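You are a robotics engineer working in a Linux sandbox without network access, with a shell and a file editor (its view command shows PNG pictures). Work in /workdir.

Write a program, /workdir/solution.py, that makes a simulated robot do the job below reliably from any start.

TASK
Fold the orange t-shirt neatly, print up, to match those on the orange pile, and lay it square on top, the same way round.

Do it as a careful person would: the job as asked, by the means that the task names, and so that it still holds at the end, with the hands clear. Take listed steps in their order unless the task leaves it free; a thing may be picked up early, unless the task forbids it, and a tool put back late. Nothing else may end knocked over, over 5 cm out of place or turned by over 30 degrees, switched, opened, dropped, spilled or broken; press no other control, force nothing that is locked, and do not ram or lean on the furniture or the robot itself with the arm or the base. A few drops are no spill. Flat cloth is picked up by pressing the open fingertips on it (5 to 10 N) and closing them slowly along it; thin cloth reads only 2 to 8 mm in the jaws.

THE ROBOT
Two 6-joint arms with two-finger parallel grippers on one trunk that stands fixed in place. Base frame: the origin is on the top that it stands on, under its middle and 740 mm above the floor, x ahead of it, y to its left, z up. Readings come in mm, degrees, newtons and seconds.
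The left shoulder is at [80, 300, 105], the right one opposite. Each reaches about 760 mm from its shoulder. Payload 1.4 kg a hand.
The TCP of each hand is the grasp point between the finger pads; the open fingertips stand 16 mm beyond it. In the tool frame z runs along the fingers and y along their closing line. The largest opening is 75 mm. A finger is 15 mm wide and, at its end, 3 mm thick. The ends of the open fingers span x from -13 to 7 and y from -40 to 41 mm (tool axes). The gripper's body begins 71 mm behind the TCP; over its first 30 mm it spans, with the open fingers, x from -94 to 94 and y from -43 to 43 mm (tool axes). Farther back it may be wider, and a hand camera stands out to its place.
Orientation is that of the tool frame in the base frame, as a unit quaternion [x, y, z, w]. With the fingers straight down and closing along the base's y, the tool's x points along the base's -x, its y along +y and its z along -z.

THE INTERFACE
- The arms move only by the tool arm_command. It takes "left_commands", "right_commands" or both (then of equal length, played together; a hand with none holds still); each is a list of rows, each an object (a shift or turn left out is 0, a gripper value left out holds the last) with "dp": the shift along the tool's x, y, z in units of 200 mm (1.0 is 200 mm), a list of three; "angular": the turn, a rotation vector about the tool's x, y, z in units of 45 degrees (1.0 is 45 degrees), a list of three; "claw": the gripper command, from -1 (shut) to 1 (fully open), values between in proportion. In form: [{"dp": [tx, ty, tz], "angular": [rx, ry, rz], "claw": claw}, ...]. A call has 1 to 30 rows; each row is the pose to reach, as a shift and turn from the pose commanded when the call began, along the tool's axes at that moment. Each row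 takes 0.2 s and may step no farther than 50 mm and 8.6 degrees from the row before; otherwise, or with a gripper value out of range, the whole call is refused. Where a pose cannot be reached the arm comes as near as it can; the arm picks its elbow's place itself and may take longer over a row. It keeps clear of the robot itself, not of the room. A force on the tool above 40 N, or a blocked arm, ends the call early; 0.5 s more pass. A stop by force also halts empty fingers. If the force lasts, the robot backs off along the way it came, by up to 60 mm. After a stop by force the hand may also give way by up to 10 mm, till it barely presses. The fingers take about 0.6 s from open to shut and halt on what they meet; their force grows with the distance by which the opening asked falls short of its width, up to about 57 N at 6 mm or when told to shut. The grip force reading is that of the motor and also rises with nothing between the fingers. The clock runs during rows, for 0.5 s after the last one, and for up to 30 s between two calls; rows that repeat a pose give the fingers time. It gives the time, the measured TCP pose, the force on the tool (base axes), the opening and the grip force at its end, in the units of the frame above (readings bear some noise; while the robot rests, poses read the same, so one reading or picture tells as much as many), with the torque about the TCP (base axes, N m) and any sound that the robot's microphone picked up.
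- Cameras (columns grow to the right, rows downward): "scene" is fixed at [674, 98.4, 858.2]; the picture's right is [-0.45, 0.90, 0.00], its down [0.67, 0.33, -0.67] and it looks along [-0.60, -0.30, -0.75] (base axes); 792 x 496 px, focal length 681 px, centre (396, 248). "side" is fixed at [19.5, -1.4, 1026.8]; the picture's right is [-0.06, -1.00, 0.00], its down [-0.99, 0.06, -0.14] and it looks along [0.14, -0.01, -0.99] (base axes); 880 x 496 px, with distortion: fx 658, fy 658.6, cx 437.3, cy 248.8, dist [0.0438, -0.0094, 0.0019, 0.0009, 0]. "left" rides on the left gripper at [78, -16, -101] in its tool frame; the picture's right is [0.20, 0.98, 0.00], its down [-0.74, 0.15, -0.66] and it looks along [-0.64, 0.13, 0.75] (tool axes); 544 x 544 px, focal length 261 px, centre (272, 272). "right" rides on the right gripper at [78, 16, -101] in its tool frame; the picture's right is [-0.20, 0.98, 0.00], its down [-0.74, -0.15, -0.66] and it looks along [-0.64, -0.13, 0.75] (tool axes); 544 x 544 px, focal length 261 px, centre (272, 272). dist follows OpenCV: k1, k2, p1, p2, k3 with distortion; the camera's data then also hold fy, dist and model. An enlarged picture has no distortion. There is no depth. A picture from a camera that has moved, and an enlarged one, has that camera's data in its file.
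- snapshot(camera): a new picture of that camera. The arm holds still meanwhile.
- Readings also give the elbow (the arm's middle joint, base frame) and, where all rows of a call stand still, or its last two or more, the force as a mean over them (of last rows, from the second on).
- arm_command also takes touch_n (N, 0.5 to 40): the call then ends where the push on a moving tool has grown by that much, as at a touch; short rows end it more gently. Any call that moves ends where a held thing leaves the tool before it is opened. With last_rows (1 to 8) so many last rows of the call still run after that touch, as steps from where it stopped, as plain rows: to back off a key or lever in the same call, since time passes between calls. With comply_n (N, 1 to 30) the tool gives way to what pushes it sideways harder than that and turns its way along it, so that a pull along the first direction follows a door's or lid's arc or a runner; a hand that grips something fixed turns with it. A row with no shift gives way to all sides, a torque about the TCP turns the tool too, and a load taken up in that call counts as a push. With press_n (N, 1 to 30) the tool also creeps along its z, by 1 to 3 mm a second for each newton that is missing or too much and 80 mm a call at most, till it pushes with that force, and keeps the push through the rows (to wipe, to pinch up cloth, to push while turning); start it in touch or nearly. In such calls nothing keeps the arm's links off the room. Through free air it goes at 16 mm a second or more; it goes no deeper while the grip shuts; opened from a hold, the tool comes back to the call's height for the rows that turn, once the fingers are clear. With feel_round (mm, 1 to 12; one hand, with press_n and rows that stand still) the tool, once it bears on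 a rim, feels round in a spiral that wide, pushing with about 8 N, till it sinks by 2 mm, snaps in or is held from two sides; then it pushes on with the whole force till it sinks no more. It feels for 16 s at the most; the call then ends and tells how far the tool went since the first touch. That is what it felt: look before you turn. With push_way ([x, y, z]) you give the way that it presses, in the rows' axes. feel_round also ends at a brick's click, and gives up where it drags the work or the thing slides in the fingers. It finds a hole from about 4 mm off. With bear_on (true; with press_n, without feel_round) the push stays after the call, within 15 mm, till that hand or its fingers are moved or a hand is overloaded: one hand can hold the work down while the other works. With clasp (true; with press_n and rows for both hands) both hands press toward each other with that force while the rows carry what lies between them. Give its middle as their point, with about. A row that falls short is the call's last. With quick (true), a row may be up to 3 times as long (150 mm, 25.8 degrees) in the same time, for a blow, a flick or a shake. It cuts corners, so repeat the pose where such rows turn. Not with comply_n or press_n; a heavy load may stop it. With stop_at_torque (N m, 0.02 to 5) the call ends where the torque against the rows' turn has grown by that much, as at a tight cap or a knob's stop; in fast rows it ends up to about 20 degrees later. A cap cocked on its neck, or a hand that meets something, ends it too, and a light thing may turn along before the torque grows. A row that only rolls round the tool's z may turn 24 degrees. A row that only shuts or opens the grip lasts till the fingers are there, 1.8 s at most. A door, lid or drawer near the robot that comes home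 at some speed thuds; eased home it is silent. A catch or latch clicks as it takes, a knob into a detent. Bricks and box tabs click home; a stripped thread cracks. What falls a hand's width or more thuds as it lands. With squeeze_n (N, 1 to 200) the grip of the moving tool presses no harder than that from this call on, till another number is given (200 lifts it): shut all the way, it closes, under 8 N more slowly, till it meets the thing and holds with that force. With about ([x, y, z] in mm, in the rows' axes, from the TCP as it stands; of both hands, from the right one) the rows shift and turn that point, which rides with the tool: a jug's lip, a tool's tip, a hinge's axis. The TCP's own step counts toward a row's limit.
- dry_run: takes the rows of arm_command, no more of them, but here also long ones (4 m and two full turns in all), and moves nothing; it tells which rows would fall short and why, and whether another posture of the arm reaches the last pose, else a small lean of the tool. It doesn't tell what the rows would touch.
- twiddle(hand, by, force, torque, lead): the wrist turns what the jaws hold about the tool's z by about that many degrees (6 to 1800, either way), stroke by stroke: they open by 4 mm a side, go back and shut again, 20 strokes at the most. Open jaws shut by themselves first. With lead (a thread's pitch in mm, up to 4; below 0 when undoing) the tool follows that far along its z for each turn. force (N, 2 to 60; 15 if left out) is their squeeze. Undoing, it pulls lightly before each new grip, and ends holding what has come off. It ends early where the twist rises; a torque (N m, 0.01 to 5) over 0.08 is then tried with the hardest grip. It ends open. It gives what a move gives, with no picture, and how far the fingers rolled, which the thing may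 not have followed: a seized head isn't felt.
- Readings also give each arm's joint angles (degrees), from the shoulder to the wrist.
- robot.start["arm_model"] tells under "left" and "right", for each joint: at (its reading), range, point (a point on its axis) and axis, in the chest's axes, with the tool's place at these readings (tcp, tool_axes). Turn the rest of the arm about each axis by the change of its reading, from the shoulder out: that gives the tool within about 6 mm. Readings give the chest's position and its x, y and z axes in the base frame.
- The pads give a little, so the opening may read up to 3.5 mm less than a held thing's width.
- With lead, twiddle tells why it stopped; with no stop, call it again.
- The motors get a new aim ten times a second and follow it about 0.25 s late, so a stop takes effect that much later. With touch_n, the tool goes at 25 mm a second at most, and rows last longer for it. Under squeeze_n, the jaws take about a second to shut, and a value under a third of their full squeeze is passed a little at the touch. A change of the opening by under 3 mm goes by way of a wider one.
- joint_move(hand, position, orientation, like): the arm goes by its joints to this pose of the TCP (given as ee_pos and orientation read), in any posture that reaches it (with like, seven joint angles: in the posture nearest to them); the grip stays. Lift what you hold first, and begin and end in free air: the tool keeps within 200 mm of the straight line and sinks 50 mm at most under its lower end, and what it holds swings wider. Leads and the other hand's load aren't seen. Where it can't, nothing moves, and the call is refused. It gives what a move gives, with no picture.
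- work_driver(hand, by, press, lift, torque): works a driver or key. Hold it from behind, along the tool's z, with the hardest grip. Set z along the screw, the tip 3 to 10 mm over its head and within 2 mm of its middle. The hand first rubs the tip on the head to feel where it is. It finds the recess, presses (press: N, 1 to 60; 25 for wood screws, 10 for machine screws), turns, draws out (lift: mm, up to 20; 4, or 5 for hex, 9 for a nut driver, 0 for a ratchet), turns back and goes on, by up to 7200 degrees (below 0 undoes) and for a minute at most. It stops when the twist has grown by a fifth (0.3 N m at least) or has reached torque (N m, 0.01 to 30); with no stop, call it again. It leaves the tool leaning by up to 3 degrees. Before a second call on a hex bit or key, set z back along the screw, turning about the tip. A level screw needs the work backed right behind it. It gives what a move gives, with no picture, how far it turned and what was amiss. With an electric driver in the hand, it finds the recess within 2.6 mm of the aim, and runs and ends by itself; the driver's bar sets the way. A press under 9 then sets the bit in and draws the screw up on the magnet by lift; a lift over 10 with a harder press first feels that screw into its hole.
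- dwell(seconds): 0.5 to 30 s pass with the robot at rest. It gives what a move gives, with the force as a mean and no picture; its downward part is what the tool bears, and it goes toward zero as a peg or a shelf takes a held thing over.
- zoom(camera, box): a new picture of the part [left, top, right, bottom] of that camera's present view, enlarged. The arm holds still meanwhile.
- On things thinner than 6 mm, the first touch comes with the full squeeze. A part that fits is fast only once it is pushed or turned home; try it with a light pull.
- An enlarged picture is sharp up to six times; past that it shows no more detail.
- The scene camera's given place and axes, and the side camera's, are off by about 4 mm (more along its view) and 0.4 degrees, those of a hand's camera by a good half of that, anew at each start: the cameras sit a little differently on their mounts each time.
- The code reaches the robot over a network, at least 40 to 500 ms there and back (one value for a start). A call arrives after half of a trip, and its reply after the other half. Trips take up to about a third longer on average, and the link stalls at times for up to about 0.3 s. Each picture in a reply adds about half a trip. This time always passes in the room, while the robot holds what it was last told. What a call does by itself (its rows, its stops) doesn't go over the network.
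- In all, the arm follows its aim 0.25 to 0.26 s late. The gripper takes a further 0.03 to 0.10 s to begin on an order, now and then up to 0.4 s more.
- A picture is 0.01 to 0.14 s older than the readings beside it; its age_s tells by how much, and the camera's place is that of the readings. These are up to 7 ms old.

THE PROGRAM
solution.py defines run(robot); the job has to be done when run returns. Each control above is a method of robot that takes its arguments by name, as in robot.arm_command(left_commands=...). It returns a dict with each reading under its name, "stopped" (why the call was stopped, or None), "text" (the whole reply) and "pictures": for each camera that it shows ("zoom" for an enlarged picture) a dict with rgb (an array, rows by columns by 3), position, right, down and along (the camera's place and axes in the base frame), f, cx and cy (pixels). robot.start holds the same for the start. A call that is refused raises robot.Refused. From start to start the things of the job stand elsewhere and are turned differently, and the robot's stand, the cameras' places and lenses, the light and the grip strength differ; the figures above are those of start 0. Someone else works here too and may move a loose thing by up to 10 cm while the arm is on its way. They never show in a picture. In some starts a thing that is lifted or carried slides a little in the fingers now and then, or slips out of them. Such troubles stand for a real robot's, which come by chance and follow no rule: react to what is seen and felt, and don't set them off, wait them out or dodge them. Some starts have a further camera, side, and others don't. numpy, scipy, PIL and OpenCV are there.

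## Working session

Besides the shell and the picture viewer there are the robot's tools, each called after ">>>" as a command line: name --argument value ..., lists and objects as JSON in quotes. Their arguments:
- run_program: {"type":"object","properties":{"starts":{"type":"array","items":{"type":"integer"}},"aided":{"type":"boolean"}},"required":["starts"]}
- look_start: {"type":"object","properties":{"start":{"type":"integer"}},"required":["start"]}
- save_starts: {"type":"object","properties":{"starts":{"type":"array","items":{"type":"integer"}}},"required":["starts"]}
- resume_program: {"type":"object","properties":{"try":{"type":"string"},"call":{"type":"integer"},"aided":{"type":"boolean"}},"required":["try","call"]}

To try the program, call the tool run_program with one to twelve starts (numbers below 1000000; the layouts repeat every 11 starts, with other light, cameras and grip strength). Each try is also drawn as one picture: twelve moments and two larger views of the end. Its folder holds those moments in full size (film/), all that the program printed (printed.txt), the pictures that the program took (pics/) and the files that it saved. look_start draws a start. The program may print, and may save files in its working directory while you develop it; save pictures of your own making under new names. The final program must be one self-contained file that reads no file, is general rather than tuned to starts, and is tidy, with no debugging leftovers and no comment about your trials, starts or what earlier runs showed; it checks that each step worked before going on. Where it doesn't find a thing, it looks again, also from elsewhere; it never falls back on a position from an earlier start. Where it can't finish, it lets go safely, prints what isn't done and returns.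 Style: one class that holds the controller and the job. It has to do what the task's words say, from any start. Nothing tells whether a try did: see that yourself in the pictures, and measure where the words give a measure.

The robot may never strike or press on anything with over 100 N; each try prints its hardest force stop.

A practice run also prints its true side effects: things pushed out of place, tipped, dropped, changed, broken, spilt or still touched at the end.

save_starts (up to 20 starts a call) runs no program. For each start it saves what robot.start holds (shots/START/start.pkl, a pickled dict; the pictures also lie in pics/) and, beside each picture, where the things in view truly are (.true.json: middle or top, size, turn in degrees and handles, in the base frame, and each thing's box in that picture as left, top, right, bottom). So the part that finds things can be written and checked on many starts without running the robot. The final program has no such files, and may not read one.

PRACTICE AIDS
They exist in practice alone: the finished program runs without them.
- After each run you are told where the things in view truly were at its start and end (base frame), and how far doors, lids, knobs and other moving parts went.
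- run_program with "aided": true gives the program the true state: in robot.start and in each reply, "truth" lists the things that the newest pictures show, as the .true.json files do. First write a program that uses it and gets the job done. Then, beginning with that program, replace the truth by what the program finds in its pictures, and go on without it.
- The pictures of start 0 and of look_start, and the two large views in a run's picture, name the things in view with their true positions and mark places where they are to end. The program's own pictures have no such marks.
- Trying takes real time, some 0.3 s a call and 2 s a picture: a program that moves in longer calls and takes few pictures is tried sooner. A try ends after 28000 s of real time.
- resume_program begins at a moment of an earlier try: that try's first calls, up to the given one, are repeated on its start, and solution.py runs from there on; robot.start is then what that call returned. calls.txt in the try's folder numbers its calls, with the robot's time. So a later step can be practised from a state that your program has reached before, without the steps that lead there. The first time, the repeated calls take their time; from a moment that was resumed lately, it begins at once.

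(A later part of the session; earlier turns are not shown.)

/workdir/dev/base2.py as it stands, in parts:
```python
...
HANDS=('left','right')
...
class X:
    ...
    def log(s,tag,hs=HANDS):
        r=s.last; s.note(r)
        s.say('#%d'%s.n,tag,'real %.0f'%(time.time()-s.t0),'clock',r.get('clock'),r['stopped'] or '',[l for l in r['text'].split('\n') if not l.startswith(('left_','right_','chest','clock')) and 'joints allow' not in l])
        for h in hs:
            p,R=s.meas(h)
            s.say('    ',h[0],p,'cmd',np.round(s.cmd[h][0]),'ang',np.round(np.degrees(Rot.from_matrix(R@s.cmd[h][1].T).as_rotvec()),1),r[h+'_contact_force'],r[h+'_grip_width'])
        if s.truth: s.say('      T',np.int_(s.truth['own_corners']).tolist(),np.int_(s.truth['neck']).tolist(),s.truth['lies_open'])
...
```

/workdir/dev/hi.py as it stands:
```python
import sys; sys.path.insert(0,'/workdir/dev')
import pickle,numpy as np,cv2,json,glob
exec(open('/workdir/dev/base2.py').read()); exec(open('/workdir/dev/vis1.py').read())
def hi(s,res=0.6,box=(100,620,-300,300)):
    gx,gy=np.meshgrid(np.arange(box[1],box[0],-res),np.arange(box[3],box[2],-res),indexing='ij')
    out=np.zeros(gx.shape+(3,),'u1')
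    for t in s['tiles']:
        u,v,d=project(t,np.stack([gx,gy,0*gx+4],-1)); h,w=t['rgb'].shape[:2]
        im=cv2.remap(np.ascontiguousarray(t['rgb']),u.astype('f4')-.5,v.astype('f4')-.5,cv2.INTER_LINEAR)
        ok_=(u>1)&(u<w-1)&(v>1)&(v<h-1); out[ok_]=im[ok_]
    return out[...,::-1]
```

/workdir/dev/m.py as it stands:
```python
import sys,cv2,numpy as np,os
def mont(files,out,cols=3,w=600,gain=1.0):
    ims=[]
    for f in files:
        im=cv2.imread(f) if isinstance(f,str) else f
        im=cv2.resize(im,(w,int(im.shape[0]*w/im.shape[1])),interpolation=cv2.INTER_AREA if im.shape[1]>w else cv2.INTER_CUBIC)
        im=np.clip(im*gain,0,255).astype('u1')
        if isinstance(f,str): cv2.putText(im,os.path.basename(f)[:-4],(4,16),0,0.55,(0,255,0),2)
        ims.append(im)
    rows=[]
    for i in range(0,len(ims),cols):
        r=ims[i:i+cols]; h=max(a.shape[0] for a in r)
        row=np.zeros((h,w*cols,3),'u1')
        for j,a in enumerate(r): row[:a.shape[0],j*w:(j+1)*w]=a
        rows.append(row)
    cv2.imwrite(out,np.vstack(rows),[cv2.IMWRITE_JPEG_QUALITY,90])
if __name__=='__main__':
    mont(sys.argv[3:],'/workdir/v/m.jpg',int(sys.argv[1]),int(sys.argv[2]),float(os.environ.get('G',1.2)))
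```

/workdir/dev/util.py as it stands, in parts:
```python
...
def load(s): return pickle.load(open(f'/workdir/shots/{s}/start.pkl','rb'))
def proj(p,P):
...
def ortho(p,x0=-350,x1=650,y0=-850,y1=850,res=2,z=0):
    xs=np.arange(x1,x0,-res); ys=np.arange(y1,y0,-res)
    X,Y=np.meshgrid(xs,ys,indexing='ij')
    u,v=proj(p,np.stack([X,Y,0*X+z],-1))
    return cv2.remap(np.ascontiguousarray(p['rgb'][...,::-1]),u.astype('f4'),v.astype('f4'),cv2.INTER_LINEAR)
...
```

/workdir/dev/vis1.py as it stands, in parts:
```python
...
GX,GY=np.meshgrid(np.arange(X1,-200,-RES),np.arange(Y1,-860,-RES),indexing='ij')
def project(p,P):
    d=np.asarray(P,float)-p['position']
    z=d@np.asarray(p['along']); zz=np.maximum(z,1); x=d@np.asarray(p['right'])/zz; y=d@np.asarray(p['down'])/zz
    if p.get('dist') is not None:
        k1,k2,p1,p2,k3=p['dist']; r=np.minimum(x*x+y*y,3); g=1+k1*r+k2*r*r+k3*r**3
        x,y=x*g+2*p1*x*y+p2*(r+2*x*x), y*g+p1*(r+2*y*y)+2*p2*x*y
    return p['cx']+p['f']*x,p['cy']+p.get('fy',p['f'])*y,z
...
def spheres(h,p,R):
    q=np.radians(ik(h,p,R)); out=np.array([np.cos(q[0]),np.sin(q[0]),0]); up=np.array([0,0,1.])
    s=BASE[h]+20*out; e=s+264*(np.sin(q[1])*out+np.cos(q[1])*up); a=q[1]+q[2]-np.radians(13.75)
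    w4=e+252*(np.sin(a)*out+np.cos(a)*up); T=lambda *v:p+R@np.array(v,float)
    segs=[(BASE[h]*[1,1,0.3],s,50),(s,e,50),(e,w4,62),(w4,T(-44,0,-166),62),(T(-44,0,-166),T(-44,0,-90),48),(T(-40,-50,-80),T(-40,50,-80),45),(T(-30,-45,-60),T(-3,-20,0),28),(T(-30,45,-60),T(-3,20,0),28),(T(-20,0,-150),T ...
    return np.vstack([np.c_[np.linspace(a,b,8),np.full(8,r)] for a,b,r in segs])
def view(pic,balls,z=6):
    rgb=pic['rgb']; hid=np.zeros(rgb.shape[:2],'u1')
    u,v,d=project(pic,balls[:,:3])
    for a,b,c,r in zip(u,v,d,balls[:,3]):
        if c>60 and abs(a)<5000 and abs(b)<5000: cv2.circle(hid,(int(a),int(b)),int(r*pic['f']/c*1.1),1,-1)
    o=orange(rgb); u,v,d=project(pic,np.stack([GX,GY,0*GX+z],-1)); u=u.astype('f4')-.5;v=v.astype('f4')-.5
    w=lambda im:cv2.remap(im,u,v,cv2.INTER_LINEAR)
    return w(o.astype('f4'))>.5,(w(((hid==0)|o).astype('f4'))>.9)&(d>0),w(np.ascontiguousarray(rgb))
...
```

```bash
cd /workdir; cat > /tmp/t2.py <<'E'
import sys; sys.path.insert(0,'/workdir/dev')
from util import *
import glob
ims=[]
for s in range(40):
    st=load(s); T=json.load(open(glob.glob(f'/workdir/shots/{s}/pics/*scene.true.json')[0]))
    T=T if isinstance(T,list) else T.get('things',T)
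    P=[t for t in T if t['name'].startswith('folded')]
    if s==0: print(P)
    if not P: print(s,'no pile in scene'); continue
    key=[k for k in ('centre','middle','top') if k in P[0]][0]
    c=np.array(max(P,key=lambda t:t[key][2])[key]); out=[]
    g=np.stack(np.meshgrid(np.linspace(-130,130,9),np.linspace(-125,125,9),[41.]),-1).reshape(-1,3)+[c[0],c[1],0]
    for cam in ('side','scene'):
        p=st['pictures'][cam]; u,v=proj(p,g); h,w=p['rgb'].shape[:2]
        out.append('%s %.2f'%(cam,((u>0)&(u<w)&(v>0)&(v<h)).mean()))
    print(s,out,np.int_(st['pictures']['scene']['position']),np.int_(st['pictures']['side']['position']),end=' | ' if s%2==0 else '\n')
    if s<12:
        ims.append(np.hstack([ortho(st['pictures'][cam],c[0]-200,c[0]+200,c[1]-200,c[1]+200,1.6,41)[:250,:250] for cam in ('side','scene')]))
cv2.imwrite('/workdir/v/m.jpg',np.clip(np.vstack([np.hstack(ims[i:i+3]) for i in range(0,12,3)])*1.3,0,255).astype('u1'))
E
python3 /tmp/t2.py
```

```text
[{'name': 'folded orange t-shirt', 'centre': [205.0, 520.0, 31.0], 'size': [215.0, 244.0, 21.0], 'yaw': 90.0, 'tilt': 0, 'foot_top_z': [21.0, 41.0]}, {'name': 'folded orange t-shirt', 'centre': [196.0, 516.0, 10.0], 'size': [215.0, 244.0, 21.0], 'yaw': 88.0, 'tilt': 0, 'foot_top_z': [-2.0, 22.0]}]
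0 ['side 0.89', 'scene 0.00'] [674  98 858] [  19   -1 1026] | 1 ['side 0.00', 'scene 1.00'] [147 509 858] [ 137  -88 1029]
2 ['side 0.25', 'scene 0.00'] [-137 -620  648] [  69 -133 1012] | 3 ['side 0.73', 'scene 1.00'] [ 97 578 796] [ 299   22 1026]
4 ['side 1.00', 'scene 0.99'] [ 131 -485  859] [  82   53 1365] | 5 ['side 0.89', 'scene 0.09'] [-289 -486  694] [  84  -83 1025]
6 ['side 0.91', 'scene 0.00'] [ -73 -580  743] [  23  104 1014] | 7 ['side 0.69', 'scene 1.00'] [ -3 662 665] [ 212  135 1020]
8 ['side 0.00', 'scene 1.00'] [188 494 866] [ 262 -160 1010] | 9 ['side 1.00', 'scene 0.00'] [ -96 -568  741] [ 109  -25 1029]
10 ['side 0.00', 'scene 0.15'] [-115 -715 1089] [ 275 -107 1017] | 11 ['side 0.63', 'scene 0.00'] [-35 586 764] [ 241   26 1035]
12 ['side 0.84', 'scene 0.01'] [ -19 -656 1166] [ -53   -2 1003] | 13 ['side 1.00', 'scene 0.00'] [ -41 -494  828] [ 242   46 1026]
14 ['side 1.00', 'scene 0.00'] [ -34 -507  831] [ 264    8 1031] | 15 ['side 0.94', 'scene 1.00'] [ 724 -102  818] [ 29 -91 999]
16 ['side 0.00', 'scene 1.00'] [ 25 610 747] [ 138 -155 1019] | 17 ['side 0.26', 'scene 1.00'] [-51 611 718] [ 349 -187  992]
18 ['side 1.00', 'scene 0.00'] [  -6 -581  764] [ 132   98 1025] | 19 ['side 1.00', 'scene 1.00'] [ 46 893 959] [  49  114 1014]
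20 ['side 0.00', 'scene 1.00'] [ 98 551 816] [ 361 -183  990] | 21 ['side 1.00', 'scene 1.00'] [  98  686 1154] [  70   40 1021]
22 ['side 0.09', 'scene 0.00'] [-74 621 708] [ 210   87 1033] | 23 ['side 0.95', 'scene 1.00'] [232 493 868] [  62  -95 1021]
24 ['side 0.93', 'scene 0.00'] [ -48 -446  861] [ 311   22 1019] | 25 ['side 0.96', 'scene 0.70'] [183 489 876] [  16 -138 1010]
26 ['side 1.00', 'scene 0.02'] [-61 601 693] [ 210  -70 1018] | 27 ['side 1.00', 'scene 1.00'] [ 19 641 709] [  26   53 1020]
28 ['side 0.01', 'scene 1.00'] [110 557 815] [ 102 -154 1016] | 29 ['side 0.98', 'scene 1.00'] [-22 616 718] [-85   6 990]
30 ['side 1.00', 'scene 1.00'] [ 92 620 743] [  -9  -46 1009] | 31 ['side 0.00', 'scene 0.98'] [125 516 849] [ 395 -253  961]
32 ['side 0.80', 'scene 0.07'] [-237 -548  658] [-22 144 991] | 33 ['side 1.00', 'scene 1.00'] [   8 -528  831] [ 442 -117  982]
34 ['side 0.74', 'scene 0.42'] [-459  -77  738] [ 335  164 1001] | 35 ['side 0.90', 'scene 1.00'] [ 84 681 661] [ 228  125 1019]
36 ['side 1.00', 'scene 0.05'] [-281 -494  698] [ 360  123 1004] | 37 ['side 0.96', 'scene 1.00'] [ 126 -672 1156] [-42  -8 986]
38 ['side 1.00', 'scene 0.07'] [-322 -538  598] [ -19  -56 1010] | 39 ['side 1.00', 'scene 0.00'] [  -6 -629  714] [ 350   40 1013]
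```

View /workdir/v/m.jpg

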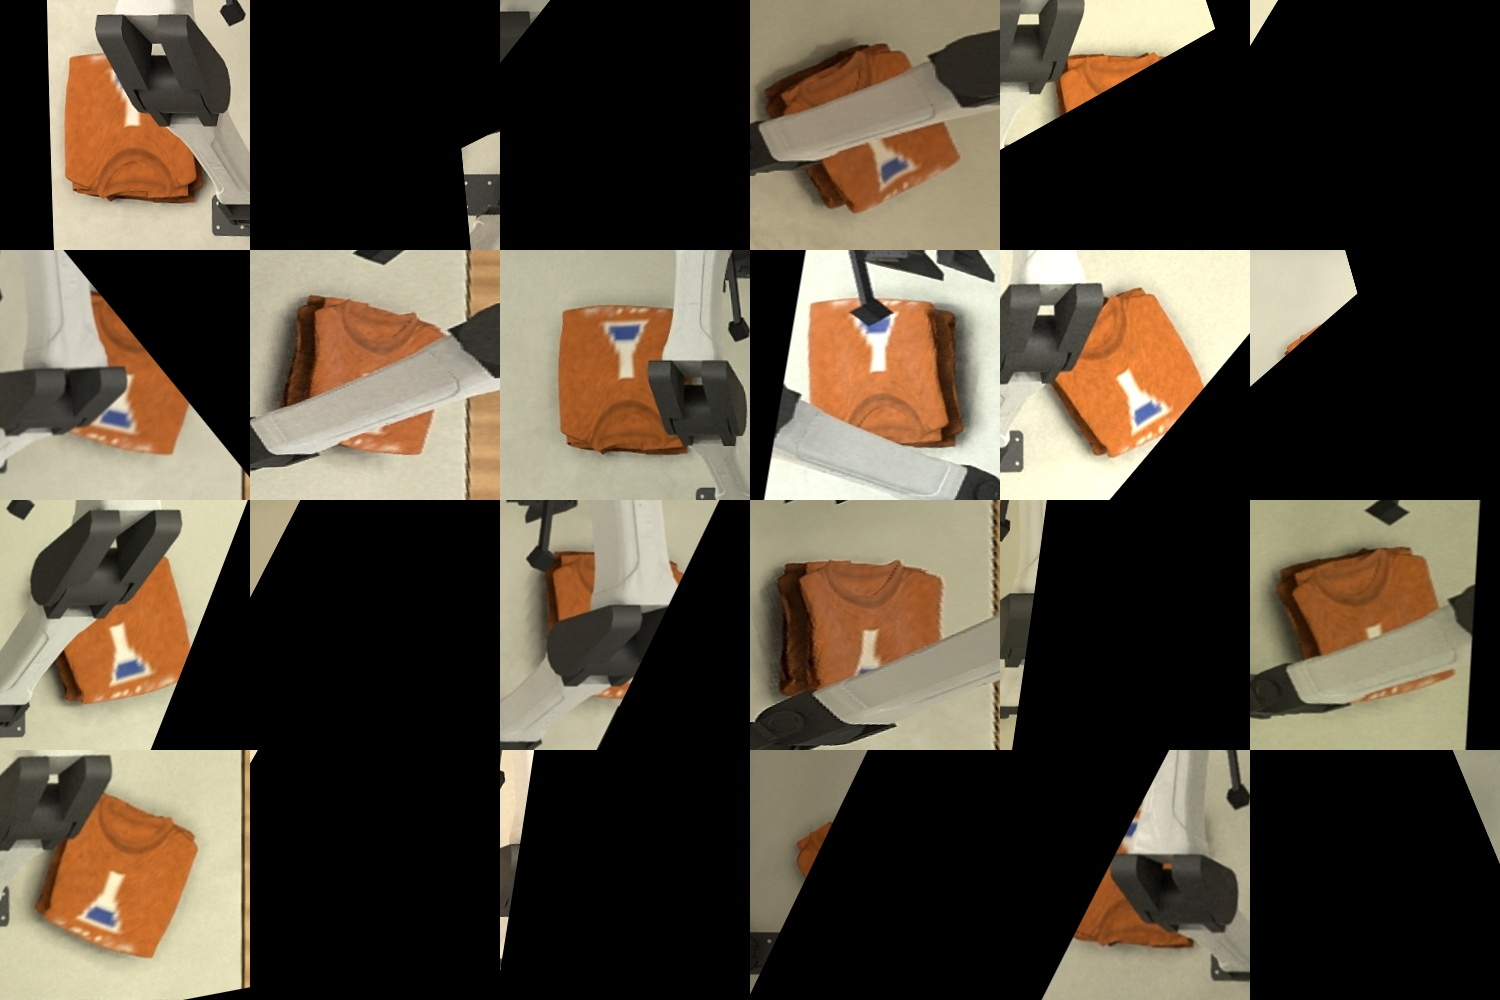

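```bash
cd /workdir; cat > /tmp/t3.py <<'E'
exec(open('/workdir/dev/hi.py').read())
from util import load
import re
out=[]
for s in range(40):
    st=load(s); balls=np.vstack([spheres(h,np.array(st[h+'_ee_pos']),Rot.from_quat(st[h+'_orientation']).as_matrix()) for h in HANDS]); res=[]
    for cam in ('side','scene'):
        o,k,rgb=view(st['pictures'][cam],balls,0); L=np.log(rgb.astype('f4').mean(2)+4)
        sel=(np.abs(GY[0])<300); L=np.where(k&~o,L,np.nan)[:,sel]
        d=np.abs(L[:-4]-L[2:-2])+np.abs(L[4:]-L[2:-2]); n=np.isfinite(d).sum(1)
        import warnings; warnings.simplefilter('ignore')
        p=np.where(n>40,np.nanmedian(d,1),0); x=GX[2:-2,0]; p[x<380]=0; i=np.argmax(p)
        res.append('%s x=%d s=%.2f/%.2f r=%.2f'%(cam[:2],x[i],p[i],np.max(p[np.abs(x-x[i])>16]),np.exp(np.nanmedian(L[max(i-20,0):i-3])-np.nanmedian(L[i+30:i+50]))))
    print(s,*res,end=' | ' if s%2==0 else '\n')
for f in glob.glob('/workdir/runs/00[67]_start*/log.txt'):
    L=open(f).read().split('\n')
    for i,l in enumerate(L):
        if 'leant' in l: print(f[14:26],re.findall('the \w+ \w+ leant',l)[:1],L[i+1][4:75],L[i+2][4:75])
E
python3 /tmp/t3.py 2>&1 | grep -v Warn
```

```text
  if 'leant' in l: print(f[14:26],re.findall('the \w+ \w+ leant',l)[:1],L[i+1][4:75],L[i+2][4:75])
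0 si x=454 s=1.32/0.06 r=0.29 sc x=430 s=0.03/0.02 r=0.99 | 1 si x=548 s=0.28/0.07 r=0.95 sc x=540 s=0.30/0.08 r=0.90
2 si x=600 s=0.18/0.07 r=0.98 sc x=420 s=0.03/0.02 r=0.89 | 3 si x=602 s=0.20/0.07 r=1.04 sc x=594 s=0.22/0.07 r=1.02
4 si x=496 s=1.43/0.06 r=0.28 sc x=510 s=1.15/0.06 r=0.34 | 5 si x=608 s=0.14/0.08 r=0.95 sc x=608 s=0.10/0.07 r=0.89
6 si x=600 s=0.23/0.08 r=1.07 sc x=586 s=0.14/0.08 r=0.99 | 7 si x=596 s=0.22/0.06 r=0.95 sc x=418 s=0.04/0.03 r=0.86
8 si x=600 s=0.23/0.06 r=1.00 sc x=604 s=0.19/0.08 r=0.96 | 9 si x=602 s=0.11/0.08 r=0.96 sc x=608 s=0.08/0.05 r=0.95
10 si x=602 s=0.24/0.06 r=0.97 sc x=616 s=0.10/0.07 r=0.99 | 11 si x=448 s=1.46/0.08 r=0.28 sc x=448 s=1.03/0.06 r=0.38
12 si x=548 s=0.35/0.07 r=1.01 sc x=558 s=0.29/0.08 r=1.10 | 13 si x=600 s=0.22/0.07 r=0.96 sc x=602 s=0.11/0.08 r=1.01
14 si x=602 s=0.14/0.06 r=0.97 sc x=612 s=0.11/0.08 r=1.01 | 15 si x=498 s=1.27/0.07 r=0.30 sc x=426 s=0.04/0.03 r=1.04
16 si x=602 s=0.20/0.08 r=0.98 sc x=586 s=0.14/0.08 r=0.92 | 17 si x=602 s=0.19/0.05 r=0.96 sc x=650 s=0.82/0.10 r=nan
18 si x=600 s=0.17/0.08 r=0.97 sc x=602 s=0.10/0.07 r=1.01 | 19 si x=610 s=0.13/0.09 r=0.93 sc x=594 s=0.10/0.06 r=0.90
20 si x=594 s=0.32/0.07 r=0.97 sc x=606 s=0.12/0.07 r=0.92 | 21 si x=600 s=0.12/0.08 r=0.95 sc x=590 s=0.12/0.08 r=0.92
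22 si x=450 s=1.46/0.09 r=0.30 sc x=448 s=1.19/0.18 r=0.42 | 23 si x=556 s=0.19/0.08 r=0.91 sc x=550 s=0.38/0.08 r=0.94
24 si x=608 s=0.24/0.07 r=1.00 sc x=612 s=0.15/0.09 r=0.97 | 25 si x=598 s=0.20/0.08 r=1.04 sc x=598 s=0.24/0.08 r=0.99
26 si x=500 s=1.31/0.04 r=0.28 sc x=498 s=1.00/0.12 r=0.43 | 27 si x=600 s=0.14/0.09 r=0.97 sc x=432 s=0.03/0.02 r=0.91
28 si x=604 s=0.19/0.09 r=0.96 sc x=602 s=0.15/0.09 r=0.95 | 29 si x=614 s=0.13/0.09 r=0.95 sc x=622 s=0.76/0.13 r=0.91
30 si x=612 s=0.14/0.06 r=0.95 sc x=420 s=0.90/0.12 r=0.93 | 31 si x=596 s=0.32/0.07 r=0.99 sc x=596 s=0.13/0.06 r=0.91
32 si x=602 s=0.18/0.08 r=0.99 sc x=580 s=0.09/0.08 r=0.92 | 33 si x=454 s=1.62/0.20 r=0.20 sc x=454 s=1.10/0.05 r=0.35
34 si x=554 s=0.36/0.07 r=0.93 sc x=556 s=0.08/0.08 r=0.93 | 35 si x=602 s=0.18/0.08 r=0.93 sc x=420 s=0.05/0.02 r=0.88
36 si x=598 s=0.23/0.06 r=0.96 sc x=590 s=0.10/0.08 r=0.90 | 37 si x=502 s=1.32/0.07 r=0.30 sc x=492 s=1.29/0.04 r=0.32
38 si x=598 s=0.13/0.08 r=0.99 sc x=590 s=0.08/0.08 r=0.87 | 39 si x=598 s=0.21/0.07 r=1.03 sc x=550 s=0.07/0.04 r=0.56
007_start1/l ['the left forearm leant']  l [421.2 169.8  97.9] cmd [430. 167.  70.] ang [-0.6  0.5 -0.6] [-5.4,  r [ 426.9 -136.2   89.2] cmd [ 433. -133.   70.] ang [0.8 0.3 0.2] [0.
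007_start9/l ['the right forearm leant']  l [468.1 186.5 100.1] cmd [467. 187.  70.] ang [-0.8 -0.7 -0.8] [-4.6,  r [ 513.6 -130.4  109.4] cmd [ 518. -126.   70.] ang [ 0.6 -2.8  0.6] 
007_start5/l ['the left forearm leant']  l [481.7  67.3  56.7] cmd [488.  66.  80.] ang [ 1.3  3.1 -0.4] [2.2,   r [ 359.7 -155.1   39.7] cmd [ 363. -153.   80.] ang [0.3 1.2 0.1] [0.
```

```bash
cd /workdir; cat > /tmp/t4.py <<'E'
exec(open('/workdir/dev/hi.py').read())
from util import load
def elev(st,h,cam):
    p=st['pictures'][cam]; t=np.array(st[h+'_ee_pos'])
    gx,gz=np.meshgrid(np.arange(-30,620,1.),np.arange(480,0,-1.))
    u,v,d=project(p,np.stack([gx,0*gx+t[1],gz],-1))
    im=cv2.remap(np.ascontiguousarray(p['rgb'][...,::-1]),u.astype('f4'),v.astype('f4'),cv2.INTER_LINEAR)
    for x in range(0,620,50): im[::6,x+30]=(0,255,0); cv2.putText(im,str(x),(x+30,470),0,.35,(0,255,255))
    for z in range(50,480,50): im[480-z,::6]=(0,255,0); cv2.putText(im,str(z),(0,480-z),0,.35,(0,255,255))
    cv2.circle(im,(int(t[0]+30),int(480-t[2])),4,(0,0,255),-1); return im
ims=[elev(load(s),h,'scene') for s,h in [(7,'right'),(35,'right'),(2,'left'),(39,'left')]]
cv2.imwrite('/workdir/v/m.jpg',np.clip(np.vstack([np.hstack(ims[:2]),np.hstack(ims[2:])])*1.5,0,255).astype('u1'))
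E
python3 /tmp/t4.py; grep -A0 -h "" runs/007_start1/calls.txt | tail -2; python3 dev/m.py 1 900 runs/007_start1/film/$(ls runs/007_start1/film | tail -1) >/dev/null; cp v/m.jpg v/m2.jpg; python3 /tmp/t4.py
```

```text
32 97.1 s zoom
33 100.3 s arm_command
```

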